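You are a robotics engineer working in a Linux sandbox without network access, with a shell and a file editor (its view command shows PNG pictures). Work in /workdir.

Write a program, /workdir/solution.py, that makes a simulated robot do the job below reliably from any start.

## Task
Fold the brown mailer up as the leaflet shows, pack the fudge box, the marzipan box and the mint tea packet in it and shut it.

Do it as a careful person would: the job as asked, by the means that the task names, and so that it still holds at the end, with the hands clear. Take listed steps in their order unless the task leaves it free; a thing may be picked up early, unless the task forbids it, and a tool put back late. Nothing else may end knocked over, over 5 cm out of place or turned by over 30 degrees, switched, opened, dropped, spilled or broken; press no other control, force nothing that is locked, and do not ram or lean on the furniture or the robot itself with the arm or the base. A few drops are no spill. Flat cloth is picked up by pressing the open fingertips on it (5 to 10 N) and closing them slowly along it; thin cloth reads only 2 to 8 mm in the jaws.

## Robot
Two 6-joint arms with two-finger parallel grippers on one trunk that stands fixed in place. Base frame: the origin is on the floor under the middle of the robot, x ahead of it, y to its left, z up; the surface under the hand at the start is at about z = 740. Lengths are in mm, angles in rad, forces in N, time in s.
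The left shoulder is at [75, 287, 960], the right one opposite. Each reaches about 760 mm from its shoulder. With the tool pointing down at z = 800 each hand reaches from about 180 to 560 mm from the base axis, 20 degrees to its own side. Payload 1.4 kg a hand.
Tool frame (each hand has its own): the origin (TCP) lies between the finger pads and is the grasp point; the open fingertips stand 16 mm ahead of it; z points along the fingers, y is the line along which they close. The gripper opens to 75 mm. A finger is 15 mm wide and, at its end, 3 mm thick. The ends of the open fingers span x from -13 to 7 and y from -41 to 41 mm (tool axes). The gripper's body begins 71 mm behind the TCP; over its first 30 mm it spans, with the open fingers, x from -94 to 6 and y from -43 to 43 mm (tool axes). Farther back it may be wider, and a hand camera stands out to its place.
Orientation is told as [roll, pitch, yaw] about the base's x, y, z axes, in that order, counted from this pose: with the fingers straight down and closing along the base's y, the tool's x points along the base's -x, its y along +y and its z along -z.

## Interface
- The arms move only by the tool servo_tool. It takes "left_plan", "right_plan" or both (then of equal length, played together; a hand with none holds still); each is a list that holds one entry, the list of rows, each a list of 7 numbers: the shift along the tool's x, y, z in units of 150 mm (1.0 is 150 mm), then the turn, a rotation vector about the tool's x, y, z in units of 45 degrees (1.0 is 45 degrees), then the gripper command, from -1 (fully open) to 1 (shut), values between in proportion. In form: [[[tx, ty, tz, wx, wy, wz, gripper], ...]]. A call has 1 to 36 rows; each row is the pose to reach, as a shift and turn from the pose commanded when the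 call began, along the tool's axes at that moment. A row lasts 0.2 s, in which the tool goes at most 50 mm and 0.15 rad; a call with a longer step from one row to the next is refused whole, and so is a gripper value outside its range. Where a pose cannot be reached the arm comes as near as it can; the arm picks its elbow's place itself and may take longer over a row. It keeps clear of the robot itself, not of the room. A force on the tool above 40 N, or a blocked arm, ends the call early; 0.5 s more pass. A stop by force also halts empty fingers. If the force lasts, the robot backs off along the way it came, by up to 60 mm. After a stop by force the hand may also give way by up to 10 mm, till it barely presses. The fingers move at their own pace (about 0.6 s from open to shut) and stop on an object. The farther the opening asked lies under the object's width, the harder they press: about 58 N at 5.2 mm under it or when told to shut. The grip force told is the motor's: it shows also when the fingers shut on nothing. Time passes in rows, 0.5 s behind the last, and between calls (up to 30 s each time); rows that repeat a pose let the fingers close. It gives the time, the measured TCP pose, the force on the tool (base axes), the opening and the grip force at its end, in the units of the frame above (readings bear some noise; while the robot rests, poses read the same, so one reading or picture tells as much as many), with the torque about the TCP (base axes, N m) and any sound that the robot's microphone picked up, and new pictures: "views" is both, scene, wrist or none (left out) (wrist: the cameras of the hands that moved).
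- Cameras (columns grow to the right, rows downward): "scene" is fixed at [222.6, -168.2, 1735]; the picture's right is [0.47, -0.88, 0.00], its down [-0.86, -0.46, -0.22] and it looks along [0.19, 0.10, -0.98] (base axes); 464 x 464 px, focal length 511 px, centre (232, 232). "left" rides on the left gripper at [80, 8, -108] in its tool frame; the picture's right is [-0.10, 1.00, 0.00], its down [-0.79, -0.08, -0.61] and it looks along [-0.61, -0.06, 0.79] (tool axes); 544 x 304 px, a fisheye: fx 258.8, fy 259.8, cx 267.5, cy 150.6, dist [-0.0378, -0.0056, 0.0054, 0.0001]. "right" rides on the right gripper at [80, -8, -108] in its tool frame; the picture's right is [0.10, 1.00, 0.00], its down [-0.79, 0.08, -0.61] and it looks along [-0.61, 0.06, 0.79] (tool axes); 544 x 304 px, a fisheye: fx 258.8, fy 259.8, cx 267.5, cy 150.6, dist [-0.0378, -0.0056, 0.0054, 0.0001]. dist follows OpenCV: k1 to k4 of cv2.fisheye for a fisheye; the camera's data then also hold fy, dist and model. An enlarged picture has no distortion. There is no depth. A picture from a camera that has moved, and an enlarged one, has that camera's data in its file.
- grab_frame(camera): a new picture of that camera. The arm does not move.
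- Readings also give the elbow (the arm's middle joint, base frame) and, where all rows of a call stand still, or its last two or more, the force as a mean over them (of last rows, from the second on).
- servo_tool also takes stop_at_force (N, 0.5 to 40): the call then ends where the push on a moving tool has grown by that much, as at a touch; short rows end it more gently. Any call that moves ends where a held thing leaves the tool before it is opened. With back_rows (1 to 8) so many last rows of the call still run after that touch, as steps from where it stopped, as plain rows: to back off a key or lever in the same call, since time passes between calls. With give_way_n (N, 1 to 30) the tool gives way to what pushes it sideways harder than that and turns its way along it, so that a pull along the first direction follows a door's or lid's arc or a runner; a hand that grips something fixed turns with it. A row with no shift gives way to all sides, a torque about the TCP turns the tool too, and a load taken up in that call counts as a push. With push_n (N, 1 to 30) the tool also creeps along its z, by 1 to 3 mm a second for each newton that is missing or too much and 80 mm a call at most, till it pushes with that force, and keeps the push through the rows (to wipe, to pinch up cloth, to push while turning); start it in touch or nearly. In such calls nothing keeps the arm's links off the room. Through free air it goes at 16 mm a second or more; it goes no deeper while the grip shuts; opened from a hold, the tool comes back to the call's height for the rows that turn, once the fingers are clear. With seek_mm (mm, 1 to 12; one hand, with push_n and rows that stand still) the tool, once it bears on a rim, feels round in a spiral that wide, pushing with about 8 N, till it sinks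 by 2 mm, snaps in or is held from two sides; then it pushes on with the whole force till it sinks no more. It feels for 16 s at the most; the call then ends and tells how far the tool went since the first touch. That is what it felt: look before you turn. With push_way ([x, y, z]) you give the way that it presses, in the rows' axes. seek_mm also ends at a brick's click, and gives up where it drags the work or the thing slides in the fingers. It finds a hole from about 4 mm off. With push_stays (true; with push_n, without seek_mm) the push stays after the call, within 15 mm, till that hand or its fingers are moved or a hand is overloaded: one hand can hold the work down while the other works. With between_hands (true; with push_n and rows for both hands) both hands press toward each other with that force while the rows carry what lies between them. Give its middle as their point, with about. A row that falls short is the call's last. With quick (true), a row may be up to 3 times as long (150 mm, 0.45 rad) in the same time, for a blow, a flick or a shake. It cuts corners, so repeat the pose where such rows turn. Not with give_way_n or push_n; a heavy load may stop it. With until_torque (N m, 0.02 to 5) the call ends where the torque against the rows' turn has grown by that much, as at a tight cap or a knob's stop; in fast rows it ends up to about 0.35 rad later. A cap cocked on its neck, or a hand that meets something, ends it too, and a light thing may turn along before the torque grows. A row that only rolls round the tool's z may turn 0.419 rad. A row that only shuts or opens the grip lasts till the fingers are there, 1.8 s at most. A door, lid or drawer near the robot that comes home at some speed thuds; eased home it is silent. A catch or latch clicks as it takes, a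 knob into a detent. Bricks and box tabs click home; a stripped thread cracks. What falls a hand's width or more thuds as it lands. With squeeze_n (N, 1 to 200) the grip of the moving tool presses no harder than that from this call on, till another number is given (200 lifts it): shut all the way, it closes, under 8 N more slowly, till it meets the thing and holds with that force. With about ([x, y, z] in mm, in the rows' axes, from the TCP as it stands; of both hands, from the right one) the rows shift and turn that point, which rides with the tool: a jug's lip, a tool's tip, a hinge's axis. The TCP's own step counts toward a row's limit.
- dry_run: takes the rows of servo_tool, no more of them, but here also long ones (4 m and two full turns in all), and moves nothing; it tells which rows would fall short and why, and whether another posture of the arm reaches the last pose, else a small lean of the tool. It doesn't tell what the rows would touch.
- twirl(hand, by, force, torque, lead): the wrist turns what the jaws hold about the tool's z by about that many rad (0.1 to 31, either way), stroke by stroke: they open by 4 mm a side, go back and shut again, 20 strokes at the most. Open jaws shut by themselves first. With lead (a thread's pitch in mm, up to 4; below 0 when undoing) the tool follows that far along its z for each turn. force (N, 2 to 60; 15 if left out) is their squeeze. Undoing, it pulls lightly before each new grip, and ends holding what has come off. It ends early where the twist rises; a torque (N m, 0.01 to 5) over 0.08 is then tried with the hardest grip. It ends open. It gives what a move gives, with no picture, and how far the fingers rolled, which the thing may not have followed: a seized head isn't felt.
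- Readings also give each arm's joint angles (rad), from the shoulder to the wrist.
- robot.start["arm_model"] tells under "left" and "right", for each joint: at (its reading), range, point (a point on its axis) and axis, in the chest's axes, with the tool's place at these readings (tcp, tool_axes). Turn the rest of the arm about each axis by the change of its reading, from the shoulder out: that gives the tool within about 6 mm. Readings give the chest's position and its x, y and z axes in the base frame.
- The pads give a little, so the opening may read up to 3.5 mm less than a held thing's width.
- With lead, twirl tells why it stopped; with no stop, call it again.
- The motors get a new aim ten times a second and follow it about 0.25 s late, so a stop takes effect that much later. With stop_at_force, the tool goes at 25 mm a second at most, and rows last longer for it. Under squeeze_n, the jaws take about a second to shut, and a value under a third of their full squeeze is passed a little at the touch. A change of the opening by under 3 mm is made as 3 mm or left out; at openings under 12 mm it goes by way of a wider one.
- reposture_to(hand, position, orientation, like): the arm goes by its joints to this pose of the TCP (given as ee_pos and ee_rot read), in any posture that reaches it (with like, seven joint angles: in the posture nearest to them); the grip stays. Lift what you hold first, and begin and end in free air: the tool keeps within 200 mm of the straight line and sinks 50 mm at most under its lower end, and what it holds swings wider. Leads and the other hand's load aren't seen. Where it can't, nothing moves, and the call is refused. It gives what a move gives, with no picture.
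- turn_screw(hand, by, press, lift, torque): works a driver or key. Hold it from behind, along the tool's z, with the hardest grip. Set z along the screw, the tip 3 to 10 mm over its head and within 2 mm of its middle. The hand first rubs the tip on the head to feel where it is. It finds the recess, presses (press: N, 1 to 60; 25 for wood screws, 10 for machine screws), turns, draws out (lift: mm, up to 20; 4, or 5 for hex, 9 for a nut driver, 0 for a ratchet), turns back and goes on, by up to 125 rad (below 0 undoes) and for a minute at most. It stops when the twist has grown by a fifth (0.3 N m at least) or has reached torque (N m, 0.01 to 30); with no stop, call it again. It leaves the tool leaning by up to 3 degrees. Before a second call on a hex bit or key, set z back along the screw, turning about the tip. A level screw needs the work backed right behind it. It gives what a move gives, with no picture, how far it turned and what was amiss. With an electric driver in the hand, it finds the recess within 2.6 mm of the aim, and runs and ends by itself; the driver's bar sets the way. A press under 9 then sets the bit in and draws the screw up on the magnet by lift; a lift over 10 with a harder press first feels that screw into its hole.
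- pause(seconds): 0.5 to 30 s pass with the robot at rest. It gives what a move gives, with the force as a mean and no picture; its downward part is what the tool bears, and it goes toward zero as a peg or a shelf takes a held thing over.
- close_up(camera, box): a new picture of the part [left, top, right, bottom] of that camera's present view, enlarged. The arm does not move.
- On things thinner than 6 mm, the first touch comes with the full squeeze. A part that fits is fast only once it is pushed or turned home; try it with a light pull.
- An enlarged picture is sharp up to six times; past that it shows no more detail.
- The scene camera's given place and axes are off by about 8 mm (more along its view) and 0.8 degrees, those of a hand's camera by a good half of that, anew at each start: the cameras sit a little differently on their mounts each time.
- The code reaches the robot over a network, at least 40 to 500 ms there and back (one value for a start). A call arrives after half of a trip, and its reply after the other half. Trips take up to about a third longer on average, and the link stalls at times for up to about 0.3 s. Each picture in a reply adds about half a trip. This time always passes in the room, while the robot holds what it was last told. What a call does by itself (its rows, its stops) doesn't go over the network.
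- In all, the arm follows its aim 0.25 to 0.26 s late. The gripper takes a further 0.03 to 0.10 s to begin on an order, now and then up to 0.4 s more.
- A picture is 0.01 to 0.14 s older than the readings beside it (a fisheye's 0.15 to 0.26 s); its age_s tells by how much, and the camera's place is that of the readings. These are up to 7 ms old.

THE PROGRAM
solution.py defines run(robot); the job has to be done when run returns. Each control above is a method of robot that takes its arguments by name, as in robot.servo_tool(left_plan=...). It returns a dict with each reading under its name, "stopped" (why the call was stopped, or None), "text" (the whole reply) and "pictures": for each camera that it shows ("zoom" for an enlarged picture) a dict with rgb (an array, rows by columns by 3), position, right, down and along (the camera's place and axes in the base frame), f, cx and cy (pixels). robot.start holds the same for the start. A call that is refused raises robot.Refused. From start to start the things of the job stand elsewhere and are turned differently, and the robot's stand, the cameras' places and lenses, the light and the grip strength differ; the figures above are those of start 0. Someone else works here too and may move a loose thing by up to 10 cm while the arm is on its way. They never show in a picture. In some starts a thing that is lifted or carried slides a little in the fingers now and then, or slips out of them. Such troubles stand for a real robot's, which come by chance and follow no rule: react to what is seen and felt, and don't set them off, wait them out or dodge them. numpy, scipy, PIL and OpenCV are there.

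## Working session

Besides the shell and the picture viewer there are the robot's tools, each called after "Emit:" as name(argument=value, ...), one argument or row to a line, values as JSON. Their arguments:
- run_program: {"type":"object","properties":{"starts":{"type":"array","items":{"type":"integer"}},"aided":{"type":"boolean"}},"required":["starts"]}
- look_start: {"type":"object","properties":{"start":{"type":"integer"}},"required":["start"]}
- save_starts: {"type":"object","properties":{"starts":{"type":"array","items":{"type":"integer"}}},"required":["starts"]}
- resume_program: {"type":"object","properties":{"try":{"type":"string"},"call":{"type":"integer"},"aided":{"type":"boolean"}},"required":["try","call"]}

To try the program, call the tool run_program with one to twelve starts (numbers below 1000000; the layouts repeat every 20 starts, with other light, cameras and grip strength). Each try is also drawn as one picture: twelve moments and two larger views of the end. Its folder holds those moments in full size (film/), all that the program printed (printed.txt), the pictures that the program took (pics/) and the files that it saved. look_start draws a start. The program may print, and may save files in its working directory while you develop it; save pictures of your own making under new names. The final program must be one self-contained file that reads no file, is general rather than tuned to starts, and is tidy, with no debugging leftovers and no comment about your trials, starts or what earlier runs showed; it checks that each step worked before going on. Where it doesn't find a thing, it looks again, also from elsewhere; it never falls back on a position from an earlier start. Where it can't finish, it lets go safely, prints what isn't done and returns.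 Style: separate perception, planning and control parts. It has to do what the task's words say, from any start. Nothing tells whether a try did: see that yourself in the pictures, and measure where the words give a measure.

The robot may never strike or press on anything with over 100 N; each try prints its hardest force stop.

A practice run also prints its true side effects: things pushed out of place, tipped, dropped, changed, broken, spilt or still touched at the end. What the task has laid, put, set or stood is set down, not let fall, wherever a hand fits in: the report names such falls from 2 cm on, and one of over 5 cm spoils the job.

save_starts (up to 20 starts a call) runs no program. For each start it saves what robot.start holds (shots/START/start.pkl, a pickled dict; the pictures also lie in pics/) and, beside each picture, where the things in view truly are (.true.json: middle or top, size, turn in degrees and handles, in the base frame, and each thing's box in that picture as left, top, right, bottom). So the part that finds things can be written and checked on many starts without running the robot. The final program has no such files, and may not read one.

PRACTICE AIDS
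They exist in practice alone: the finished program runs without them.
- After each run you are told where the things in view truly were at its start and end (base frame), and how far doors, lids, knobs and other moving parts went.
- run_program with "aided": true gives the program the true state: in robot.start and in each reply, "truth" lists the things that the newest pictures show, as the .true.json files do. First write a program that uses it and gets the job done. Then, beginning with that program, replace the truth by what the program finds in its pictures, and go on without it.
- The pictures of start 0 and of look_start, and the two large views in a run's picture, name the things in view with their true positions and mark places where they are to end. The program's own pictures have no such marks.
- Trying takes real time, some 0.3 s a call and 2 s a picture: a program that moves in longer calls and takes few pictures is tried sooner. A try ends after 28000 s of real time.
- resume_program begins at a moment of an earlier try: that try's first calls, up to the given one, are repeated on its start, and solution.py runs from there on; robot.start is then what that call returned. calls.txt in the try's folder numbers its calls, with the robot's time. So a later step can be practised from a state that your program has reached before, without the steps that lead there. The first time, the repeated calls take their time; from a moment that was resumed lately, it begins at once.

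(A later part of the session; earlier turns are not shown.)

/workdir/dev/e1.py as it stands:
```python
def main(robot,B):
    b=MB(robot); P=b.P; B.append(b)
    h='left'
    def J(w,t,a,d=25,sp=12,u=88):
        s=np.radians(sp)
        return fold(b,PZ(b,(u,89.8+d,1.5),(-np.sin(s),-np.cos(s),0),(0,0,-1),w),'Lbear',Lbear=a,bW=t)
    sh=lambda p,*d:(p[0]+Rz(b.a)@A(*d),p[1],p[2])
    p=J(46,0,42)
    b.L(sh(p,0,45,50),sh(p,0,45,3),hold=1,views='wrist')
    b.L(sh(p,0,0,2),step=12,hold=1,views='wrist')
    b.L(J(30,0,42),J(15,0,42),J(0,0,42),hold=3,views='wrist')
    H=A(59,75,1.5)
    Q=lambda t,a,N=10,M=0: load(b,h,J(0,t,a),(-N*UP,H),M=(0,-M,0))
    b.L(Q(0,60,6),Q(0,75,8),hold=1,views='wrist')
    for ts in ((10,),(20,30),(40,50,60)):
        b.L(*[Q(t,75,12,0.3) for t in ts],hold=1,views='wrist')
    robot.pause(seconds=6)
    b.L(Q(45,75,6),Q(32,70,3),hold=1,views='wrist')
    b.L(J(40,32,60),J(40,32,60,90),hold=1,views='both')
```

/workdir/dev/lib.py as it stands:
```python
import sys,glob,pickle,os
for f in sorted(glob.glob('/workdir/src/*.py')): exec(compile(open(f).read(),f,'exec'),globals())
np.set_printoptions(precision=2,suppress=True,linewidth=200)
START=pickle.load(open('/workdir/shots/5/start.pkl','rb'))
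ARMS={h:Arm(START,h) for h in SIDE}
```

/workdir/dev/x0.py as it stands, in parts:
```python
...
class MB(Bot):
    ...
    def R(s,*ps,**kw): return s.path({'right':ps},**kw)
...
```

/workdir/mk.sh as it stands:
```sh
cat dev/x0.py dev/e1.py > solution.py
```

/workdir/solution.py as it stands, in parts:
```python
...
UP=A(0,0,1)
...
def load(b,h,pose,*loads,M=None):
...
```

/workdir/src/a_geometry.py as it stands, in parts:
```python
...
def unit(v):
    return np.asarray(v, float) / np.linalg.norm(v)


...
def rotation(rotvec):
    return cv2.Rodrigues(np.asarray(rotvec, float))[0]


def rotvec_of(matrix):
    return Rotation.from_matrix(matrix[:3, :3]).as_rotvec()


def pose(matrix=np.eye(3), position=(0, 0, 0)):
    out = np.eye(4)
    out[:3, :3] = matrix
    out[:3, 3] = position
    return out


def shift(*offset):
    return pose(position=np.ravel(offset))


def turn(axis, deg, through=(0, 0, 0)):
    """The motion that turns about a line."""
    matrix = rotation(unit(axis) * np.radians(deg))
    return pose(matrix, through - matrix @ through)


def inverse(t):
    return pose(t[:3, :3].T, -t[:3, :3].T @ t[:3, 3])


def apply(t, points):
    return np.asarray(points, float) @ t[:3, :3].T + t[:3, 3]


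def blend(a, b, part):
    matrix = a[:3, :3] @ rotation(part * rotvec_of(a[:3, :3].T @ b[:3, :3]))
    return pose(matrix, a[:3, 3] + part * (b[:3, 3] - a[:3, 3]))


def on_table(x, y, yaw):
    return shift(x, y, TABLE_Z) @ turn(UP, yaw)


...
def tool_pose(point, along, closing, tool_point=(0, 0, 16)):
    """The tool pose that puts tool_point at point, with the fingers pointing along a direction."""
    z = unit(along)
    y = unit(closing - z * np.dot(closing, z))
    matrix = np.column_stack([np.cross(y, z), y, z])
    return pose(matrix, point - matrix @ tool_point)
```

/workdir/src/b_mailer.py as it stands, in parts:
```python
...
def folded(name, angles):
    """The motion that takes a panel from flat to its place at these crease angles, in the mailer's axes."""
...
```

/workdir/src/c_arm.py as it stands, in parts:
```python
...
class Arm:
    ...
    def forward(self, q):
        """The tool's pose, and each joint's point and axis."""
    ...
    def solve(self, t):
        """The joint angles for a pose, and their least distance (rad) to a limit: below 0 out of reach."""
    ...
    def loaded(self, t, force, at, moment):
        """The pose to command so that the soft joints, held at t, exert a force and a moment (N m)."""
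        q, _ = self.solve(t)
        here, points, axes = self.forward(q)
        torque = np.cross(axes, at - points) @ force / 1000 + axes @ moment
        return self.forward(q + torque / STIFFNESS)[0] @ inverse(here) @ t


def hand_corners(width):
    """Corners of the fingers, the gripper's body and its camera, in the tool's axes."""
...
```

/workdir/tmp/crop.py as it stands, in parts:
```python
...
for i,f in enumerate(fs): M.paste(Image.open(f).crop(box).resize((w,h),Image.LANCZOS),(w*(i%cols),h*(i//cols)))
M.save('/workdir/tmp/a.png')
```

```bash
cd /workdir; cat > src/d_control.py <<'E'


# ---------------------------------------------------------------- control

OPEN = 75.0
MIRROR = np.diag([1.0, -1.0, 1.0, 1.0])


class Key:
    """A pose of the tool, its opening, and the force and moment (N m) that it is to exert there."""

    def __init__(self, t, width, force=(0, 0, 0), at=None, moment=(0, 0, 0)):
        self.t, self.width = t, width
        self.force, self.moment = vec(*force), vec(*moment)
        self.at = apply(t, (0, 0, 16)) if at is None else vec(*at)

    def moved(self, motion):
        matrix = motion[:3, :3]
        return Key(motion @ self.t, self.width, matrix @ self.force, apply(motion, self.at), matrix @ self.moment)

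    def on_side(self, side):
        """Keys are planned for the left side; the right side gets their mirror image."""
        if side == "left":
            return self
        flip = vec(1, -1, 1)
        return Key(MIRROR @ self.t @ MIRROR, self.width, flip * self.force, flip * self.at, -flip * self.moment)


class Control:
    """Turns key poses into rows for the servo tool and keeps the latest readings."""

    def __init__(self, robot):
        self.robot, self.reading = robot, robot.start
        self.arms = {hand: Arm(robot.start, hand) for hand in SIDE}
        self.aim = {hand: self.measured(hand) for hand in SIDE}
        self.opening = {hand: self.width(hand) for hand in SIDE}

    def measured(self, hand):
        matrix = Rotation.from_euler("xyz", self.reading[hand + "_ee_rot"]).as_matrix() @ FINGERS_DOWN
        return pose(matrix, self.reading[hand + "_ee_pos"])

    def width(self, hand):
        return self.reading[hand + "_width"]

    def force(self, hand):
        return vec(*self.reading[hand + "_wrist_force"])

    def rows(self, plans, step, hold):
        """The poses and openings, row by row, that lead each hand through its keys."""
        rows = {hand: [(self.aim[hand], self.opening[hand])] for hand in plans}
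        for index in range(max(len(keys) for keys in plans.values())):
            goals, count = {}, 1
            for hand, keys in plans.items():
                key = keys[min(index, len(keys) - 1)]
                goals[hand] = self.arms[hand].loaded(key.t, key.force, key.at, key.moment), key.width
                way = inverse(rows[hand][-1][0]) @ goals[hand][0]
                count = max(count, np.linalg.norm(way[:3, 3]) / step, np.linalg.norm(rotvec_of(way)) / 0.13)
            count = int(np.ceil(count))
            for hand, (goal, width) in goals.items():
                origin = rows[hand][-1][0]
                rows[hand] += [(blend(origin, goal, (k + 1) / count), width) for k in range(count)]
        return {hand: way[1:] + way[-1:] * hold for hand, way in rows.items()}

    def call(self, rows, **options):
        for hand, way in rows.items():
            ways = [(inverse(self.aim[hand]) @ t, width) for t, width in way]
            options[hand + "_plan"] = [[[*(t[:3, 3] / 150), *(rotvec_of(t) / (np.pi / 4)), 1 - 2 * width / OPEN]
                                        for t, width in ways]]
        self.reading = self.robot.servo_tool(**options)
        short = any("out of reach" in name for name in self.reading)
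        for hand, way in rows.items():
            self.aim[hand], self.opening[hand] = way[-1]
            if self.reading["stopped"] or short:
                self.aim[hand] = self.measured(hand)
        return not (self.reading["stopped"] or short)

    def move(self, plans, step=30.0, hold=1, views="none", **options):
        """Leads the hands through their keys; tells whether they got to the end."""
        rows = self.rows(plans, step, hold)
        count = len(next(iter(rows.values())))
        for first in range(0, count, 36):
            shown = views if first + 36 >= count else "none"
            if not self.call({hand: way[first:first + 36] for hand, way in rows.items()}, views=shown, **options):
                return False
        return True
E
cat > dev/exp.py <<'E'

import pickle,glob,traceback,time
np.set_printoptions(precision=1,suppress=True,linewidth=200)
LOG=open('log.txt','w')
def log(*a): print(*a,file=LOG); LOG.flush()
def tname(n):
    n=n.replace('brown mailer ','').replace('outer wall','outer').replace('inner wall','inner').replace('wall top','top').replace('lid wing','wing').replace('tuck flap','flap').replace(' wall','')
    return n
def abbr(n): return n.replace('left ','L').replace('right ','R').replace('front ear','fe').replace('back ear','be').replace('outer','out').replace('inner','in')
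class Dev(Control):
    def __init__(s,robot):
        Control.__init__(s,robot); s.ang={}; s.rec=[]; s.states=[]; s.tbox=None; s.items={}; s.truth(robot.start); s.box=s.tbox
        if robot.start['clock']>0.5:
            best=None
            for f in sorted(glob.glob('/workdir/runs/*/state2.pkl'))[::-1][:80]:
                for st in pickle.load(open(f,'rb')):
                    d=abs(st['clock']-robot.start['clock'])*3+sum(np.abs(vec(*robot.start[h+'_ee_pos'])-st[h]).sum() for h in SIDE)
                    if best is None or d<best[0]: best=(d,st,f)
            if best:
                log('resume',round(best[0],1),best[2][14:18])
                if best[0]<3:
                    st=best[1]; s.aim=dict(st['aim']); s.opening=dict(st['opening']); s.box=st['box']; s.ang={**st['ang'],**s.ang}; s.items={**st['items'],**s.items}
                    if s.tbox is None: s.tbox=st['tbox']
    def truth(s,r):
        o=[]
        for t in r.get('truth',[]):
            if t['name']=='brown mailer':
                s.tbox=on_table(*t['centre'][:2],t['yaw']+90); o.append('M%s%.0f t%s'%(vec(*t['centre']),t['yaw']+90,t['tilt']))
            elif 'now' in t and 'mailer' in t['name']:
                n=tname(t['name']); old=s.ang.get(n,0); s.ang[n]=t['now']
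                if abs(t['now']-old)>1.5: o.append('%s=%.0f'%(abbr(n),t['now']))
            elif t['name'] in('fudge box','marzipan box','mint tea packet'): s.items[t['name'].split()[0]]=t
        return ' '.join(sorted(o))
    def save(s):
        r=s.reading; s.states.append(dict(clock=r['clock'],left=vec(*r['left_ee_pos']),right=vec(*r['right_ee_pos']),aim=dict(s.aim),opening=dict(s.opening),box=s.box,tbox=s.tbox,ang=dict(s.ang),items=dict(s.items)))
        pickle.dump(s.states,open('state2.pkl','wb'))
    def tip(s,h,p=(0,0,16)): return apply(inverse(s.box)@s.measured(h),p)
    def note(s,hands,tag=''):
        r=s.reading; s.rec.append(r); t='#%.1f %s '%(r['clock'],tag); Q=s.box[:3,:3].T
        for h in hands: t+='%s%s r%.0f F%s w%.0f/%.0f '%(h[0].upper(),s.tip(h).round(),np.degrees(np.linalg.norm(rotvec_of(inverse(s.aim[h])@s.measured(h)))),(Q@s.force(h)).round(),s.width(h),r[h+'_finger_force'])
        ex={k[:20]:str(v)[:90] for k,v in r.items() if not any(k.endswith(e) for e in ('stopped','text','clock','_pos','_rot','_force','_torque','_width','angles','_elbow','z of','position','axes','truth','pictures','mean force'))}
        log(t,r['stopped'] or '',s.truth(r),ex or ''); s.save()
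    def call(s,rows,**o):
        ok=Control.call(s,rows,**o); s.note(rows)
        if any('out of reach' in k for k in s.reading): raise RuntimeError('short')
        return ok
    def go(s,h,keys,side=None,**o):
        o.setdefault('views','wrist')
        return s.move({h:[k.on_side(side or h).moved(s.box) for k in keys]},**o)
    def pause(s,t): s.reading=s.robot.pause(seconds=t); s.note([])
    def look(s,views='both'):
        s.move({h:[Key(s.aim[h],s.opening[h])] for h in SIDE},hold=0,views=views); s.box=s.tbox
    def park(s,*hs,**o):
        s.move({h:[Key(shift(0,0,max(0,900-s.aim[h][2,3]))@s.aim[h],s.opening[h]),Key(pose(rotation(UP*0.4*SIDE[h])@FINGERS_DOWN,(280,400*SIDE[h],1000)),75)] for h in hs},step=45,**o)
def run(robot):
    b=Dev(robot)
    try: main(b)
    except Exception: log(traceback.format_exc()[-250:])
    pickle.dump((robot.start,b.rec),open('rec.pkl','wb'))
E
echo 'cat src/*.py dev/exp.py dev/plan.py dev/e1.py > solution.py' > mk.sh
cat >> dev/lib.py <<'E'
exec(compile(open('/workdir/dev/plan.py').read(),'plan.py','exec'),globals())
def margin(h,keys,box,side=None):
    m=9
    for k in keys:
        k=k.on_side(side or h).moved(box); a=ARMS[h]
        m=min(m,a.solve(k.t)[1],a.solve(a.loaded(k.t,k.force,k.at,k.moment))[1])
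        P=apply(k.t,hand_corners(k.width)); pts=a.forward(a.solve(k.t)[0])[1]
        P=np.vstack([P,pts[3:5]]); r=np.r_[np.zeros(len(P)-2),59,49]
        g=np.hypot(np.maximum(P[:,0]-TRUNK_FRONT,0),np.maximum(P[:,2]-TRUNK_TOP,0))-r
        if g.min()<5: m=min(m,-0.99)
    return m
def rmap(jobs,xs=range(280,401,20),ys=(-60,0,60,120),rs=(-20,0,20)):
    print('x\\y,rot',*['%d,%d'%(y,r) for r in rs for y in ys])
    for x in xs: print(x,*[('| ' if y==ys[0] else '')+'%3d'%np.clip(100*min(margin(j[0],j[1],on_table(x,y,r),*j[2:]) for j in jobs),-99,99) for r in rs for y in ys])
def low(keys): return [int(apply(k.t,hand_corners(k.width))[hand_corners(0)[:,2]<10,2].min()) for k in keys]
E
cat > dev/plan.py <<'E'

def ear_grip(width,wall,ear,spin,depth=25,u=88,**load):
    t=tool_pose(vec(u,EAR_V+depth,CARD/2),vec(-sin(spin),-cos(spin),0),-UP)
    return Key(folded('left back ear',{'back':wall,'left back ear':ear})@t,width,**load)
PRESS=lambda n,m=0: dict(force=(0,0,-n),at=(59,75,1.5),moment=(0,-m,0))
E
cat > tmp/t.py <<'E'
exec(open('/workdir/dev/lib.py').read())
for sp in (12,0):
    K=[ear_grip(46,0,42,sp).moved(shift(0,45,5)),ear_grip(46,0,42,sp),ear_grip(0,0,75,sp,**PRESS(10)),ear_grip(0,30,75,sp,**PRESS(12,.3)),ear_grip(0,48+sp,75,sp,**PRESS(12,.3))]
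    print(low(K)); rmap([('left',K)])
E
python3 tmp/t.py
```

```text
[17, 12, 47, 63, 41]
x\y,rot -60,-20 0,-20 60,-20 120,-20 -60,0 0,0 60,0 120,0 -60,20 0,20 60,20 120,20
280 |  11   7   0 -10 |  49  30  14   5 | -99 -99 -99 -99
300 | -26 -19 -21 -37 |  54  35  21  13 | -99 -99 -99 -99
320 | -74 -56 -52 -62 |  48  42  28  21 |  62  39  21   7
340 | -99 -99 -99 -99 |  38  44  33  15 |  66  44  27  14
360 | -99 -99 -99 -99 |  14  34  24   4 |  69  50  33  22
380 | -99 -99 -99 -99 | -28  15  12 -15 |  66  56  40  29
400 | -99 -99 -99 -99 | -73 -28 -14 -48 |  58  60  47  37
[23, 18, 55, 59, 40]
x\y,rot -60,-20 0,-20 60,-20 120,-20 -60,0 0,0 60,0 120,0 -60,20 0,20 60,20 120,20
280 |  61  45  34  26 |  49  30  16   8 | -99 -99 -99 -99
300 |  57  46  33  17 |  54  37  23  16 | -99 -99 -99 -99
320 |  46  35  22   5 |  60  43  30  24 |  60  39  21   8
340 |  10  18   6 -22 |  66  50  38  32 |  65  44  27  16
360 | -35 -28 -35 -56 |  69  57  46  40 |  69  49  34  23
380 | -84 -77 -84 -99 |  61  64  54  42 |  75  56  41  31
400 | -99 -99 -99 -99 |  41  58  56  34 |  81  62  48  39
```

```bash
cd /workdir; cat > dev/plan.py <<'E'

def ear_grip(width,wall,ear,spin,depth=25,u=88,**load):
    t=tool_pose(vec(u,EAR_V+depth,CARD/2),vec(-sin(spin),-cos(spin),0),-UP)
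    return Key(folded('left back ear',{'back':wall,'left back ear':ear})@t,width,**load)
PRESS=lambda n,m=0: dict(force=(0,0,-n),at=(59,75,1.5),moment=(0,-m,0))
class Pinch:
    def __init__(s,crease,outward,closing,toward,length):
        s.H=vec(*crease,CARD); s.D=vec(*outward,0); s.closing=vec(*closing,0); s.toward=vec(*toward,0); s.L=length; s.ax=np.cross(s.D,UP)
    def key(s,width,out,up=0,roll=0,lean=0,a=0,b=0,drag=0):
        t=tool_pose(s.H+s.D*out,-(UP*cos(lean)+s.toward*sin(lean)),s.closing)
        if lean>=3: t=t@shift(-6 if t[2,0]<0 else 7,0,0)
        t=shift(UP*up)@turn(s.ax,roll,s.H)@t
        return Key(t,width,-(a+b)*UP-drag*s.D,s.H,-b*s.L/1000*s.ax)
def pinch(b,h,P,top,lk,N=25,hold=15,gap=6):
    L=P.L; s0=L+gap-37.5; w=L+4; s1=L-w/2
    b.go(h,[P.key(75,s0,60,-2.5)]); b.go(h,[P.key(75,s0,10,-2.5)],step=20)
    b.go(h,[P.key(75,s0,0,-2.5),P.key(75,s0,-3,-2.5,a=14,b=6)],step=5)
    b.go(h,[P.key(w,s1,-3,-2.5,a=20,b=4,drag=6)],hold=2)
    K=lambda t,w:P.key(w,s1,-3,t-2.5,lk*max(0,t-8),a=N,b=-min(3,t/5))
    b.go(h,[K(4,w),K(8,w-3),K(12,w-3),K(16,w-6)],step=6)
    b.go(h,[K(t,w-9) for t in np.arange(20,top+1,5)],step=6,hold=hold)
    b.go(h,[P.key(75,s1,8,top-7,lk*(top-13)),P.key(75,s1,15,top-17,lk*(top-23))])
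EARP=Pinch((92,EAR_V),(0,1),(0,1),(-1,0),54)
E
cat > dev/e1.py <<'E'
def main(b):
    h='right'; b.look()
    pinch(b,h,EARP,40,0.8)
    sp=8; E=lambda w,t,a,**k: ear_grip(w,t,a,sp,**k)
    p=E(46,0,42)
    b.go(h,[p.moved(shift(0,35,60)),p.moved(shift(0,40,3))])
    b.go(h,[p.moved(shift(0,0,1))],step=12)
    b.go(h,[E(30,0,42),E(15,0,42),E(0,0,42)],hold=3)
    b.go(h,[E(0,0,60,**PRESS(6)),E(0,0,75,**PRESS(8))])
    for ts in ((10,),(20,30),(40,50,58)): b.go(h,[E(0,t,75,**PRESS(12,.3)) for t in ts])
    b.pause(6)
    b.go(h,[E(0,45,75,**PRESS(6)),E(0,30,70,**PRESS(3))])
    b.go(h,[E(40,30,55),E(40,30,55,depth=90)],views='both')
E
sh mk.sh
```

```text
(no output)
```

Emit:
resume_program(
  try="034_start5",
  call=22,
  aided=true,
)

```text
start 5: the program ran to its end; ended at 102 s after 18 calls; force stops 1, the hardest at 40 N; side effects: none; picture: runs/038_start5/film.png
truly, at the start (base frame, mm): brown mailer middle [386.0, 24.0, 741.0], turned -97.0 degrees; fudge box middle [598.0, 234.0, 749.0], turned -13.0 degrees; brown mailer inside top [390.0, 23.0, 743.0], turned -97.0 degrees; marzipan box middle [415.0, -254.0, 749.0], turned -15.0 degrees; mint tea packet middle [544.0, -218.0, 749.0], turned 103.0 degrees; waste strainer middle [361.0, 481.0, 765.0], turned -90.0 degrees; waste bowl middle [361.0, 571.0, 780.0], turned -90.0 degrees; brown mailer right inner wall middle [362.0, -169.0, 741.0], turned to 0.0 degrees (shut 90.0, open 0.0); brown mailer right front ear middle [283.0, -80.0, 741.0], turned to -0.0 degrees (shut 90.0, open 0.0); brown mailer right wall top middle [366.0, -135.0, 741.0], turned to 0.0 degrees (shut 90.0, open 0.0); brown mailer right outer wall middle [370.0, -100.0, 741.0], turned to -0.0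 degrees (shut 90.0, open 0.0); thumb screw middle [451.0, 481.0, 779.0], turned -90.0 degrees; brown mailer right back ear middle [460.0, -103.0, 741.0], turned to 0.0 degrees (shut 90.0, open 0.0); waste gasket middle [451.0, 571.0, 765.0], turned -90.0 degrees; brown mailer front wall middle [297.0, 35.0, 741.0], turned to 0.0 degrees (shut 90.0, open 0.0); long slat middle [461.0, -353.0, 770.0], turned -180.0 degrees
truly, at the end (base frame, mm): brown mailer middle [401.0, 35.0, 742.0], turned -101.0 degrees; fudge box middle [598.0, 234.0, 749.0], turned -13.0 degrees; brown mailer inside top [405.0, 35.0, 743.0], turned -101.0 degrees; marzipan box middle [415.0, -254.0, 749.0], turned -15.0 degrees; mint tea packet middle [544.0, -218.0, 749.0], turned 103.0 degrees; brown mailer right back ear middle [456.0, -88.0, 770.0], turned to 41.1 degrees (shut 90.0, open 0.0); brown mailer right wall top middle [370.0, -121.0, 741.0], turned to 0.0 degrees (shut 90.0, open 0.0); brown mailer right outer wall middle [376.0, -87.0, 742.0], turned to -0.0 degrees (shut 90.0, open 0.0); brown mailer right inner wall middle [363.0, -155.0, 742.0], turned to -0.0 degrees (shut 90.0, open 0.0); brown mailer right front ear middle [315.0, -66.0, 771.0], turned to -0.9 degrees (shut 90.0, open 0.0); brown mailer right lid wing middle [545.0, -101.0, 794.0], turned to 0.3 degrees (shut 90.0, open 0.0); brown mailer back wall middle [487.0, 18.0, 755.0], turned to 25.9 degrees (shut 90.0, open 0.0); brown mailer front wall middle [338.0, 48.0, 772.0], turned to 80.7 degrees (shut 90.0, open 0.0); brown mailer lid middle [565.0, 2.0, 794.0], turned to -0.2 degrees (shut 90.0, open 0.0); long slat middle [461.0, -353.0, 770.0], turned -180.0 degrees; waste strainer middle [361.0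, 481.0, 765.0], turned -90.0 degrees
truly, parts that move: brown mailer right inner wall turns from 90 (shut) to 0 (open) degrees: 0 at the start, 0 to 0 on the way, -0 at the end; brown mailer right front ear turns from 90 (shut) to 0 (open) degrees: -0 at the start, -1 to -0 on the way, -0.9 at the end; brown mailer right wall top turns from 90 (shut) to 0 (open) degrees: 0 at the start, 0 to 0 on the way, 0 at the end; brown mailer right outer wall turns from 90 (shut) to 0 (open) degrees: -0 at the start, -0 to 0.1 on the way, -0 at the end; brown mailer right back ear turns from 90 (shut) to 0 (open) degrees: 0 at the start, 0 to 71.7 on the way, 41.1 at the end; brown mailer front wall turns from 90 (shut) to 0 (open) degrees: 0 at the start, 0 to 81.5 on the way, 80.7 at the end; brown mailer left inner wall turns from 90 (shut) to 0 (open) degrees: 0 at the start, 0 to 0 on the way, 0 at the end; brown mailer left front ear turns from 90 (shut) to 0 (open) degrees: -1 at the start, -1 to -1 on the way, -1 at the end
```

```bash
cd /workdir; ./lg "" 200
```

```text
23 L[-149 355 244] r0 F[0 0 0] w75/0 R[-36 -437 243] r0 F[-5 0 -3] w75/0 M[378 29 742]-8 t0
24 R[95 -117 60] r0 F[-8 -5 1] w75/0 M[378 29 742]-8 t0 front=82
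25 R[92 -119 12] r1 F[0 -1 2] w75/0 M[378 29 742]-8 t0
26 R[89 -119 -1] r4 F[-1 -6 28] w74/0 M[378 29 742]-8 t0
27 R[88 -116 -2] r4 F[3 -4 30] w61/16 M[377 28 742]-8 t0
28 R[89 -120 6] r4 F[-2 -1 28] w54/9 M[378 29 742]-8 t0 Rbe=16
29 R[91 -115 17] r9 F[-4 1 28] w50/9 M[377 29 742]-7 t0 Rbe=42
30 R[97 -120 25] r2 F[7 7 -3] w75/0 M[379 29 742]-7 t0 Rbe=15
31 R[83 -154 23] r3 F[-2 -1 6] w46/0 M[379 29 742]-7 t0
32 R[86 -131 23] r0 F[-3 1 2] w46/0 stopped in row 5 (right hand): the force on the tool passed its limit at 40 N (the readings are from after the stop); the commanded pose is now the measured one M[3
33 R[85 -104 28] r3 F[-3 1 6] w2/52 M[382 43 742]-6 t0 Rbe=40 {'stops so far': '1, the hardest at 40 N'}
34 R[83 -83 37] r9 F[-4 -2 17] w2/52 M[381 48 742]-6 t0 Rbe=70 {'stops so far': '1, the hardest at 40 N'}
35 R[76 -84 39] r10 F[2 0 19] w2/52 M[384 49 742]-7 t0 back=9 {'stops so far': '1, the hardest at 40 N'}
36 R[63 -86 38] r8 F[0 1 15] w2/52 M[384 49 742]-7 t0 back=29 {'stops so far': '1, the hardest at 40 N'}
37 R[40 -94 31] r9 F[-1 1 9] w2/52 M[382 42 741]-10 t0 back=56 {'stops so far': '1, the hardest at 40 N'}
38 M[382 42 741]-10 t0 {'stops so far': '1, the hardest at 40 N'}
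39 R[80 -99 39] r4 F[-3 -3 4] w2/52 M[406 30 742]-9 t0 back=33 {'stops so far': '1, the hardest at 40 N'}
40 R[49 -141 78] r0 F[5 4 -2] w40/0 M[401 35 742]-11 t0 Rbe=41 back=26 {'stops so far': '1, the hardest at 40 N'}
```

```bash
cd /workdir; sed -i "s/ex={k\[:20\]:str(v)\[:90\] for k,v in r.items() if not any(k.endswith(e) for e in ('stopped',/ex={k[:20]:str(v)[:90] for k,v in r.items() if not any(k.endswith(e) for e in ('so far','stopped',/; s/log(t,r\['stopped'\] or '',/log(t,(r['stopped'] or '')[:75],/" dev/exp.py
cat >> dev/plan.py <<'E'
def held(b,h,name,ang0,side=None):
    t=inverse(b.box)@b.measured(h)
    if (side or h)=='right': t=MIRROR@t@MIRROR
    t=inverse(folded(name,ang0))@t
    return lambda ang,width=0,**load: Key(folded(name,ang)@t,width,**load)
E
cat > dev/e1.py <<'E'
def main(b):
    h='right'; b.look(); t0=b.ang['back']
    def E(w,t,a,n=0,back=0):
        k=ear_grip(w,t,a,t0+14,depth=27,u=100); k.t=k.t@shift(0,n,-back); return k
    b.go(h,[E(40,t0,60,6,60)])
    b.go(h,[E(40,t0,60,6)],step=12)
    b.go(h,[E(20,t0,60,3),E(0,t0,60)],hold=3)
    b.box=b.tbox
    H=held(b,h,'left back ear',{'back':b.ang['back'],'left back ear':60}); K=lambda t,a,*l: H({'back':t,'left back ear':a},**PRESS(*l))
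    b.go(h,[K(t0,75,8),K(40,80,10,.1),K(55,80,12,.2)])
    b.go(h,[K(70,80,14,.3),K(82,80,18,.35),K(92,80,22,.35)],views='both')
    b.pause(3); b.look()
E
cat > tmp/t.py <<'E'
exec(open('/workdir/dev/lib.py').read())
K=[ear_grip(40,26,60,40,27,100),ear_grip(0,26,75,40,27,100),ear_grip(0,92,80,40,27,100,**PRESS(22,.35))]
print(low(K),[margin('right',[k],on_table(401,35,-11)) for k in K]); rmap([('left',K)])
E
python3 tmp/t.py; sh mk.sh
```

```text
[51, 64, 39] [np.float64(0.31050831921354605), np.float64(0.0371637397447222), np.float64(0.7474184802610617)]
x\y,rot -60,-20 0,-20 60,-20 120,-20 -60,0 0,0 60,0 120,0 -60,20 0,20 60,20 120,20
280 | -15  14  16   7 | -99 -99 -99 -99 | -99 -99 -99 -99
300 | -55  -2  10  13 | -99 -99 -99 -99 | -99 -99 -99 -99
320 | -99 -41  -7   0 |  30  38  20   8 | -99 -99 -99 -99
340 | -99 -86 -44 -25 |  17  28  27  16 |  63  54  31  13
360 | -99 -99 -91 -64 | -22  16  22  18 |  56  57  36  19
380 | -99 -99 -99 -99 | -65 -16   7   5 |  48  51  42  26
400 | -99 -99 -99 -99 | -99 -61 -30 -24 |  39  43  43  33
```

Emit:
resume_program(
  try="038_start5",
  call=40,
  aided=true,
)

```text
start 5: the program ran to its end; ended at 116 s after 8 calls; force stops 1, the hardest at 40 N; side effects: gift box right back ear is still touched; picture: runs/039_start5/film.png
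truly, at the start (base frame, mm): brown mailer middle [386.0, 24.0, 741.0], turned -97.0 degrees; fudge box middle [598.0, 234.0, 749.0], turned -13.0 degrees; brown mailer inside top [390.0, 23.0, 743.0], turned -97.0 degrees; marzipan box middle [415.0, -254.0, 749.0], turned -15.0 degrees; mint tea packet middle [544.0, -218.0, 749.0], turned 103.0 degrees; waste strainer middle [361.0, 481.0, 765.0], turned -90.0 degrees; waste bowl middle [361.0, 571.0, 780.0], turned -90.0 degrees; brown mailer right inner wall middle [362.0, -169.0, 741.0], turned to 0.0 degrees (shut 90.0, open 0.0); brown mailer right front ear middle [283.0, -80.0, 741.0], turned to -0.0 degrees (shut 90.0, open 0.0); brown mailer right wall top middle [366.0, -135.0, 741.0], turned to 0.0 degrees (shut 90.0, open 0.0); brown mailer right outer wall middle [370.0, -100.0, 741.0], turned to -0.0 degrees (shut 90.0, open 0.0); thumb screw middle [451.0, 481.0, 779.0], turned -90.0 degrees; brown mailer right back ear middle [460.0, -103.0, 741.0], turned to 0.0 degrees (shut 90.0, open 0.0); waste gasket middle [451.0, 571.0, 765.0], turned -90.0 degrees; brown mailer front wall middle [297.0, 35.0, 741.0], turned to 0.0 degrees (shut 90.0, open 0.0); long slat middle [461.0, -353.0, 770.0], turned -180.0 degrees
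truly, at the end (base frame, mm): brown mailer middle [374.0, 33.0, 742.0], turned -97.0 degrees; fudge box middle [598.0, 234.0, 749.0], turned -13.0 degrees; brown mailer inside top [378.0, 33.0, 743.0], turned -97.0 degrees; marzipan box middle [415.0, -254.0, 749.0], turned -15.0 degrees; mint tea packet middle [544.0, -218.0, 749.0], turned 103.0 degrees; brown mailer right back ear middle [395.0, -64.0, 772.0], turned to 80.8 degrees (shut 90.0, open 0.0); brown mailer right outer wall middle [359.0, -91.0, 742.0], turned to 0.5 degrees (shut 90.0, open 0.0); brown mailer right wall top middle [355.0, -125.0, 742.0], turned to 0.0 degrees (shut 90.0, open 0.0); brown mailer right lid wing middle [421.0, -78.0, 863.0], turned to 0.3 degrees (shut 90.0, open 0.0); brown mailer right front ear middle [296.0, -74.0, 771.0], turned to -0.9 degrees (shut 90.0, open 0.0); brown mailer back wall middle [432.0, 26.0, 773.0], turned to 90.1 degrees (shut 90.0, open 0.0); brown mailer right inner wall middle [351.0, -159.0, 742.0], turned to -0.0 degrees (shut 90.0, open 0.0); brown mailer lid middle [433.0, 26.0, 862.0], turned to -1.2 degrees (shut 90.0, open 0.0); brown mailer front wall middle [310.0, 41.0, 772.0], turned to 80.4 degrees (shut 90.0, open 0.0); brown mailer tuck flap middle [435.0, 26.0, 947.0], turned to 0.0 degrees (shut 90.0, open 0.0); brown mailer left back ear middle [446.0, 142.0, 772.0], turned to 0.1 degrees (shut 90.0, open 0.0)
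truly, parts that move: brown mailer right inner wall turns from 90 (shut) to 0 (open) degrees: 0 at the start, 0 to 0 on the way, -0 at the end; brown mailer right front ear turns from 90 (shut) to 0 (open) degrees: -0 at the start, -1 to -0 on the way, -0.9 at the end; brown mailer right wall top turns from 90 (shut) to 0 (open) degrees: 0 at the start, 0 to 0 on the way, 0 at the end; brown mailer right outer wall turns from 90 (shut) to 0 (open) degrees: -0 at the start, -0 to 0.6 on the way, 0.5 at the end; brown mailer right back ear turns from 90 (shut) to 0 (open) degrees: 0 at the start, 0 to 80.8 on the way, 80.8 at the end; brown mailer front wall turns from 90 (shut) to 0 (open) degrees: 0 at the start, 0 to 81.5 on the way, 80.4 at the end; brown mailer left inner wall turns from 90 (shut) to 0 (open) degrees: 0 at the start, 0 to 0 on the way, 0 at the end; brown mailer left front ear turns from 90 (shut) to 0 (open) degrees: -1 at the start, -1 to -1 on the way, -1 at the end
```

```bash
cd /workdir; ./lg "" 200; cat > tmp/v.py <<'E'
import sys,glob,pickle,numpy as np,cv2
# v.py [run] cams scale cols idx...   (film = last film frame)
a=sys.argv[1:]; d=sorted(glob.glob('/workdir/runs/'+(a[0] if a[0]!='-' else '')+'*'))[-1]; sc=float(a[2]); cols=int(a[3])
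ims=[]
for c in a[1].split(','):
    fs=sorted(glob.glob(d+'/film/*.png')) if c=='film' else sorted(glob.glob(d+'/pics/*_'+c+'.png'))
    for i in (a[4:] or ['-1']):
        if -len(fs)<=int(i)<len(fs):
            im=cv2.imread(fs[int(i)]); im=im[:,120:520] if c=='film' else im
            cv2.putText(im,fs[int(i)].split('/')[-1][:-4],(3,14),0,.5,(0,255,255)); ims.append(cv2.resize(im,None,fx=sc,fy=sc,interpolation=cv2.INTER_AREA if sc<1 else cv2.INTER_CUBIC))
rows=[ims[i:i+cols] for i in range(0,len(ims),cols)]
W=max(sum(i.shape[1] for i in r) for r in rows); out=[]
for r in rows:
    H=max(i.shape[0] for i in r); o=np.zeros((H,W,3),np.uint8); x=0
    for i in r: o[:i.shape[0],x:x+i.shape[1]]=i; x+=i.shape[1]
    out.append(o)
cv2.imwrite('/workdir/tmp/a.png',np.vstack(out))
E
python3 tmp/v.py - film,left,right 1 3
```

```text
resume 0.3 038_
41 L[-149 355 244] r0 F[0 0 -0] w75/0 R[48 -142 79] r0 F[4 2 -2] w40/0 M[401 35 742]-11 t0
42 R[109 -130 91] r2 F[-2 -2 2] w40/0 M[401 35 742]-11 t0
43 R[85 -111 39] r1 F[0 0 1] w40/0 M[401 35 742]-11 t0
44 R[83 -102 43] r1 F[-10 -5 1] w2/52 M[393 31 742]-8 t0 Rbe=61 back=24
45 R[44 -96 47] r3 F[3 2 11] w2/52 M[374 33 742]-7 t0 Rbe=81 back=52
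46 R[12 -102 26] r14 F[-4 -2 22] w2/52 M[374 33 742]-7 t0 back=90
47 M[374 33 742]-7 t0
48 L[-163 351 244] r0 F[0 0 0] w75/0 R[12 -102 26] r14 F[-5 -1 22] w2/52 M[374 33 742]-7 t0
```

View /workdir/tmp/a.png

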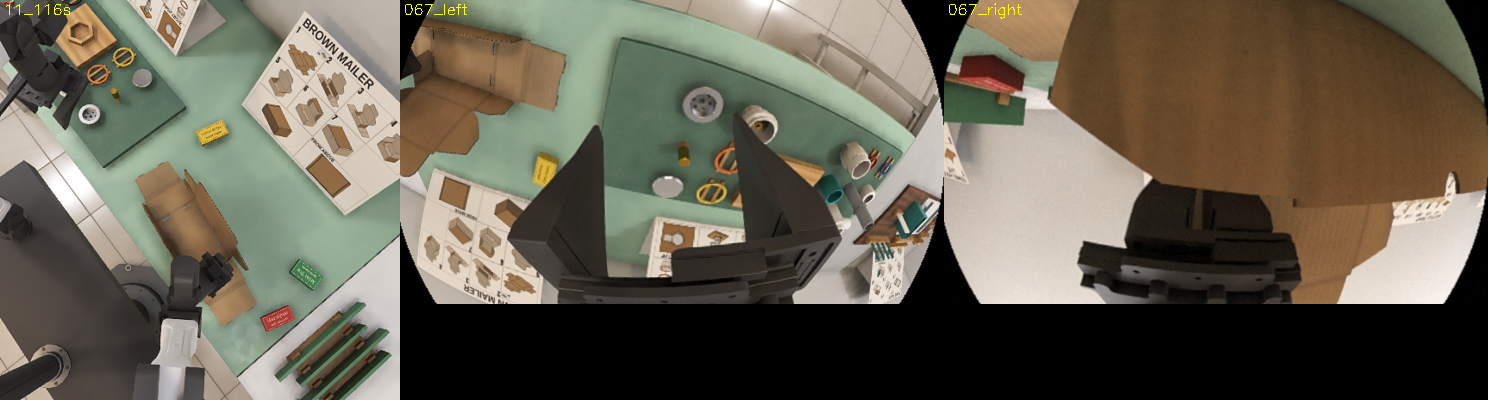

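```bash
cd /workdir
cat >> dev/plan.py <<'E'
def finger_cloud(width):
    zs=np.arange(16,-58,-2.); P=[]
    for z in zs:
        x0=np.interp(-z,[-16,17,38,57],[-7,-38,-55,-95]); th=np.interp(-z,[-16,17,38,60],[2.5,7,14,24])
        for x in np.linspace(x0,6,int((6-x0)/3)+2):
            P+=[(x,s*(width/2+y),z) for s in (1,-1) for y in (0,th)]
    return np.array(P)
def inside(name,P):
    o=PANELS[name].outline; e=np.roll(o,-1,0)-o; e/=np.linalg.norm(e,axis=1)[:,None]
    d=P[:,None,:2]-o
    return (e[:,0]*d[...,1]-e[:,1]*d[...,0]).min(1)
def attitude(yaw=0,near=0,out=0):
    """Fingers down, turned by yaw, then leaning towards the robot and to the left."""
    up=unit(vec(-np.tan(np.radians(near)),np.tan(np.radians(out)),1)); ax=np.cross(UP,up)
    return (rotation(unit(ax)*np.arccos(up[2])) if up[2]<1 else np.eye(3))@rotation(UP*np.radians(yaw))@FINGERS_DOWN
def push(name,angles,spot,R,width=0,gap=0,point=(0,0,16),**load):
    F=folded(name,angles); t=pose(R,apply(F,(*spot,0))-R@vec(*point))
    P=apply(inverse(F)@t,finger_cloud(width)); m=inside(name,P)>0
    return Key(shift(-F[:3,2]*((P[m,2].max() if m.any() else 0)+gap))@t,width,**load)
E
cat >> dev/lib.py <<'E'
def box_cloud(lo,hi):
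    g=np.stack(np.meshgrid(*[np.linspace(a,b,int((b-a)/6)+2) for a,b in zip(lo,hi)]),-1).reshape(-1,3)
    return g[((g==lo)|(g==hi)).any(1)]
BODY=np.vstack([box_cloud((-100,-45,-110),(6,45,-71)),box_cloud((70,-28,-142),(100,28,-108)),box_cloud((-80,-35,-200),(-8,35,-110))])
def clear(k,ang,lim=12):
    P=apply(k.t,np.vstack([finger_cloud(k.width),BODY])); o={'table':P[:,2].min()}
    for n in PANELS:
        Q=apply(inverse(folded(n,ang)),P); o[n]=np.hypot(np.maximum(-inside(n,Q),0),np.maximum(abs(Q[:,2]-1.5)-1.5,0)).min()
    return {n.replace('left ','L').replace('right ','R'):int(d) for n,d in o.items() if d<lim}
E
cat >> dev/plan.py <<'E'
def ear_path(which,ang,top=155):
    n='left %s ear'%which; out=[]
    for a in (-15,0,25,50,75,100,120,140,top):
        A={**ang,n:a}
        if which=='front': k=push(n,A,(-98,EAR_V+32),attitude(np.interp(a,[0,160],[50,-55]),np.interp(a,[0,90],[5,0]),10))
        else: k=push(n,A,(95,EAR_V+np.interp(a,[0,90],[40,34])),attitude(0,np.interp(a,[0,75,150],[0,25,40]),np.interp(a,[0,75,150],[40,25,15])))
        out.append((k,A))
    return out
def chain_path(ang):
    out=[]
    for o,t,i,near,lean,w in ((20,8,7,10,45,0),(32,13,11,15,40,0),(45,18,15,20,30,0),(58,23,20,28,20,20),(70,28,25,30,10,55),(82,34,30,30,0,58),(90,42,38,30,0,58),(87,55,50,30,0,56),(87,70,65,30,0,45),(90,80,80,30,0,25)):
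        A={**ang,'left outer':o,'left top':t,'left inner':i}
        out.append((push('left inner',A,(0,INNER_V+38),attitude(0,near,lean),w,point=(3,-w/2,16)),A))
    return out
E
cat > tmp/t.py <<'E'
exec(open('/workdir/dev/lib.py').read())
ang={'front':81,'back':90}; box=on_table(374,33,-7)
for K in (ear_path('front',ang),ear_path('back',{**ang,'left front ear':90}),chain_path({**ang,'left front ear':90,'left back ear':90})):
    for k,A in K: print(apply(k.t,(0,0,16)).round(),'%.2f'%margin('left',[k],box),clear(k,A))
    rmap([('left',[k for k,A in K])],xs=(320,350,380))
E
python3 tmp/t.py
```

```text
[-94. 115.  35.] 0.67 {'Lfront ear': 0}
[-82. 122.  37.] 0.72 {'Lfront ear': 0}
[-64. 124.  40.] 0.87 {'Lfront ear': 0}
[-48. 119.  43.] 0.97 {'Lfront ear': 0, 'Lwing': 0}
[-36. 105.  45.] 0.90 {'lid': 0, 'flap': 6, 'Lfront ear': 0, 'Lwing': 0}
[-33.  89.  45.] 0.86 {'lid': 0, 'flap': 0, 'Lfront ear': 0, 'Lwing': 0}
[-36.  77.  45.] 0.87 {'lid': 0, 'flap': 2, 'Lfront ear': 0, 'Lwing': 0}
[-41.  68.  44.] 0.88 {'lid': 0, 'flap': 2, 'Lfront ear': 0}
[-47.  63.  43.] 0.90 {'lid': 7, 'flap': 7, 'Lfront ear': 0}
x\y,rot -60,-20 0,-20 60,-20 120,-20 -60,0 0,0 60,0 120,0 -60,20 0,20 60,20 120,20
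320 |  78  67  61  61 |  39  44  34  32 | -99 -99 -99 -99
350 |  73  79  74  74 |  46  54  45  43 | -12   3  25  21
380 |  65  72  75  76 |  53  65  57  56 |  -3  12  33  32
[ 79. 126.  38.] 0.63 {'Lback ear': 0}
[ 66. 130.  38.] 0.67 {'Lback ear': 0}
[ 50. 128.  38.] 0.93 {'Lback ear': 0, 'Lwing': 6}
[ 36. 119.  37.] 1.04 {'Lback ear': 0, 'Lwing': 0}
[ 27. 104.  38.] 0.88 {'Lback ear': 0, 'Lwing': 0}
[25. 88. 38.] 0.79 {'lid': 0, 'flap': 6, 'Lback ear': 0, 'Lwing': 0}
[27. 78. 37.] 0.74 {'lid': 0, 'flap': 0, 'Lback ear': 0, 'Lwing': 0}
[32. 68. 38.] 0.72 {'lid': 0, 'flap': 3, 'Lback ear': 0, 'Lwing': 0}
[38. 62. 38.] 0.73 {'back': 11, 'lid': 0, 'flap': 2, 'Lback ear': 0, 'Lwing': 0}
x\y,rot -60,-20 0,-20 60,-20 120,-20 -60,0 0,0 60,0 120,0 -60,20 0,20 60,20 120,20
320 |  58  53  44  33 |  71  56  42  32 | -99 -99 -99 -99
350 |  26  36  29  18 |  82  66  53  44 |  61  49  39  32
380 | -41 -19 -12 -19 |  86  77  64  56 |  73  60  51  43
[  3. 197.  38.] 0.75 {'Linner': 0}
[  3. 178.  69.] 0.82 {'Linner': 0}
[  3. 153.  89.] 0.95 {'Linner': 0}
[  3. 134.  98.] 0.80 {'Linner': 0}
[  4. 124.  99.] 0.79 {'Linner': 0}
[ 3. 99. 96.] 0.88 {'flap': 10, 'Linner': 0}
[ 3. 81. 81.] 0.88 {'flap': 10, 'Linner': 0}
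[ 3. 81. 65.] 0.86 {'lid': 10, 'flap': 11, 'Louter': 11, 'Ltop': 11, 'Linner': 0}
[ 3. 61. 69.] 0.91 {'lid': 10, 'flap': 10, 'Louter': 8, 'Ltop': 3, 'Linner': 0}
[ 3. 60. 41.] 0.88 {'lid': 10, 'Lfront ear': 11, 'Lwing': 10, 'Ltop': 6, 'Linner': 0}
x\y,rot -60,-20 0,-20 60,-20 120,-20 -60,0 0,0 60,0 120,0 -60,20 0,20 60,20 120,20
320 |  74  71  53  35 |  61  54  48  45 | -99 -99 -99 -99
350 |  74  61  44  26 |  74  64  58  55 | -99 -99 -99 -99
380 |  66  51  34  15 |  77  74  70  66 |  36  38  44  44
```

```bash
cd /workdir; python3 - <<'E'
s=open('dev/plan.py').read()
i=s.index('def ear_path'); j=s.index('def chain_path')
s=s[:i]+'''def ear_path(which,ang,top=155):
    n='left %s ear'%which; out=[]
    for a in (-15,0,25,50,75,100,120,140,top):
        A={**ang,n:a}
        if which=='front': k=push(n,A,(-96,EAR_V+34),attitude(-80,0,30))
        else: k=push(n,A,(93,EAR_V+np.interp(a,[0,90],[44,34])),attitude(np.interp(a,[25,100],[-20,-80]),np.interp(a,[0,50,150],[5,28,28]),np.interp(a,[25,100],[45,30])))
        out.append((k,A))
    return out
'''+s[j:].replace("(82,34,30,30,0,58),(90,42,38,30,0,58),(87,55,50,30,0,56),(87,70,65,30,0,45),(90,80,80,30,0,25)","(82,34,30,32,0,58),(90,42,38,32,0,58),(87,55,50,32,0,56),(87,70,65,32,0,45),(90,80,80,32,0,25)").replace("out.append((push('left inner',A,(0,INNER_V+38),attitude(0,near,lean),w,point=(3,-w/2,16)),A))","R=attitude(0,near,lean); out.append((Key(pose(R,apply(folded('left inner',A),(-5,INNER_V+38,0))-R@vec(4,-w/2-(2.5 if o+t+i<170 else 1),16)),w),A))")
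open('dev/plan.py','w').write(s)
E
python3 tmp/t.py
```

```text
[-84. 120.  35.] 0.70 {'Lfront ear': 0}
[-77. 124.  36.] 0.73 {'Lfront ear': 0}
[-65. 127.  38.] 0.79 {'Lfront ear': 0}
[-48. 122.  41.] 0.85 {'Lfront ear': 0}
[-35. 110.  43.] 0.89 {'Lfront ear': 0}
[-30.  94.  44.] 0.94 {'Lfront ear': 0}
[-31.  80.  43.] 0.97 {'Lfront ear': 0}
[-38.  68.  42.] 0.94 {'Lfront ear': 0}
[-46.  61.  41.] 0.91 {'Lfront ear': 0}
x\y,rot -60,-20 0,-20 60,-20 120,-20 -60,0 0,0 60,0 120,0 -60,20 0,20 60,20 120,20
320 |  81  71  47  21 |  56  42  35  36 | -99 -99 -99 -99
350 |  85  67  45  22 |  66  54  47  48 | -99 -99 -99 -99
380 |  81  63  43  22 |  77  65  60  60 |  65  48  37  32
[ 81. 129.  36.] 0.75 {'Lback ear': 0}
[ 68. 134.  36.] 0.75 {'Lback ear': 0}
[ 48. 130.  36.] 0.76 {'Lback ear': 0}
[ 32. 118.  35.] 0.82 {'Lback ear': 0, 'Lwing': 0}
[ 27. 109.  36.] 0.74 {'Lback ear': 0, 'Lwing': 0}
[24. 94. 36.] 0.68 {'Lback ear': 0}
[25. 81. 35.] 0.70 {'Lback ear': 0}
[32. 68. 36.] 0.74 {'Lback ear': 0}
[39. 62. 36.] 0.78 {'lid': 8, 'flap': 11, 'Lback ear': 0}
x\y,rot -60,-20 0,-20 60,-20 120,-20 -60,0 0,0 60,0 120,0 -60,20 0,20 60,20 120,20
320 |  73  64  52  37 |  57  46  35  30 | -99 -99 -99 -99
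350 |  58  50  38  24 |  69  57  47  42 |  45  32  25  23
380 |   0  16  17   1 |  80  69  59  54 |  56  44  37  35
[ -1. 192.  46.] 0.75 {'Linner': 0}
[ -1. 176.  70.] 0.82 {'Linner': 0}
[ -1. 153.  89.] 0.94 {'Linner': 0}
[ -1. 134.  97.] 0.78 {'Linner': 0}
[ -0. 124.  98.] 0.77 {'Linner': 0}
[ -2. 100.  95.] 0.82 {'Linner': 0}
[-2. 81. 80.] 0.83 {'Linner': 0}
[-2. 83. 64.] 0.80 {'Linner': 0}
[-2. 84. 45.] 0.77 {'Louter': 8, 'Ltop': 9, 'Linner': 0}
[-2. 85. 33.] 0.76 {'Lfront ear': 6, 'Lback ear': 6, 'Louter': 3, 'Ltop': 4, 'Linner': 0}
x\y,rot -60,-20 0,-20 60,-20 120,-20 -60,0 0,0 60,0 120,0 -60,20 0,20 60,20 120,20
320 |  74  70  53  36 |  59  52  46  35 | -99 -99 -99 -99
350 |  74  62  45  27 |  72  63  57  46 | -99 -99 -99 -99
380 |  67  52  35  16 |  78  74  68  57 |  35  37  42  43
```

```bash
cd /workdir; sed -i 's/attitude(np.interp(a,\[25,100\],\[-20,-80\]),np.interp(a,\[0,50,150\],\[5,28,28\]),np.interp(a,\[25,100\],\[45,30\]))/attitude(np.interp(a,[40,120],[-15,-75]),np.interp(a,[0,50,75,150],[10,42,42,30]),np.interp(a,[50,120],[45,30]))/' dev/plan.py; python3 tmp/t.py | sed -n 14,26p
cat > dev/e1.py <<'E'
def main(b):
    h='left'; b.look(); ang={'front':b.ang['front'],'back':b.ang['back']}
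    for which in ('front','back'):
        K=[k for k,A in ear_path(which,ang)]
        z=K[0].t[:3,2]
        b.go(h,[K[0].moved(shift(0,60,130)),K[0].moved(shift(-60*z)),K[0]],step=35)
        b.go(h,K[1:5],step=12); b.go(h,K[5:],step=12,hold=20)
        b.go(h,[K[-2],K[-3].moved(shift(0,0,15)),K[-3].moved(shift(-50*K[-3].t[:3,2]+25*UP))],step=15)
    b.go(h,[K[0].moved(shift(-60,80,130))],views='both')
E
sh mk.sh
```

```text
[ 82. 129.  36.] 0.75 {'Lback ear': 0}
[ 69. 134.  36.] 0.75 {'Lback ear': 0}
[ 50. 131.  36.] 0.78 {'Lback ear': 0}
[ 34. 119.  35.] 0.64 {'Lback ear': 0, 'Lwing': 10}
[ 26. 105.  36.] 0.55 {'Lback ear': 0, 'Lwing': 11}
[24. 93. 36.] 0.57 {'Lback ear': 0}
[25. 80. 35.] 0.61 {'Lfront ear': 11, 'Lback ear': 0}
[32. 68. 36.] 0.70 {'Lback ear': 0}
[39. 62. 36.] 0.76 {'lid': 5, 'flap': 7, 'Lback ear': 0}
x\y,rot -60,-20 0,-20 60,-20 120,-20 -60,0 0,0 60,0 120,0 -60,20 0,20 60,20 120,20
320 |  65  55  47  43 |  40  29  21  19 | -99 -99 -99 -99
350 |  74  65  52  37 |  51  40  32  31 |  32  17   8   6
380 |  36  49  37  20 |  63  52  45  43 |  41  28  20  18
```

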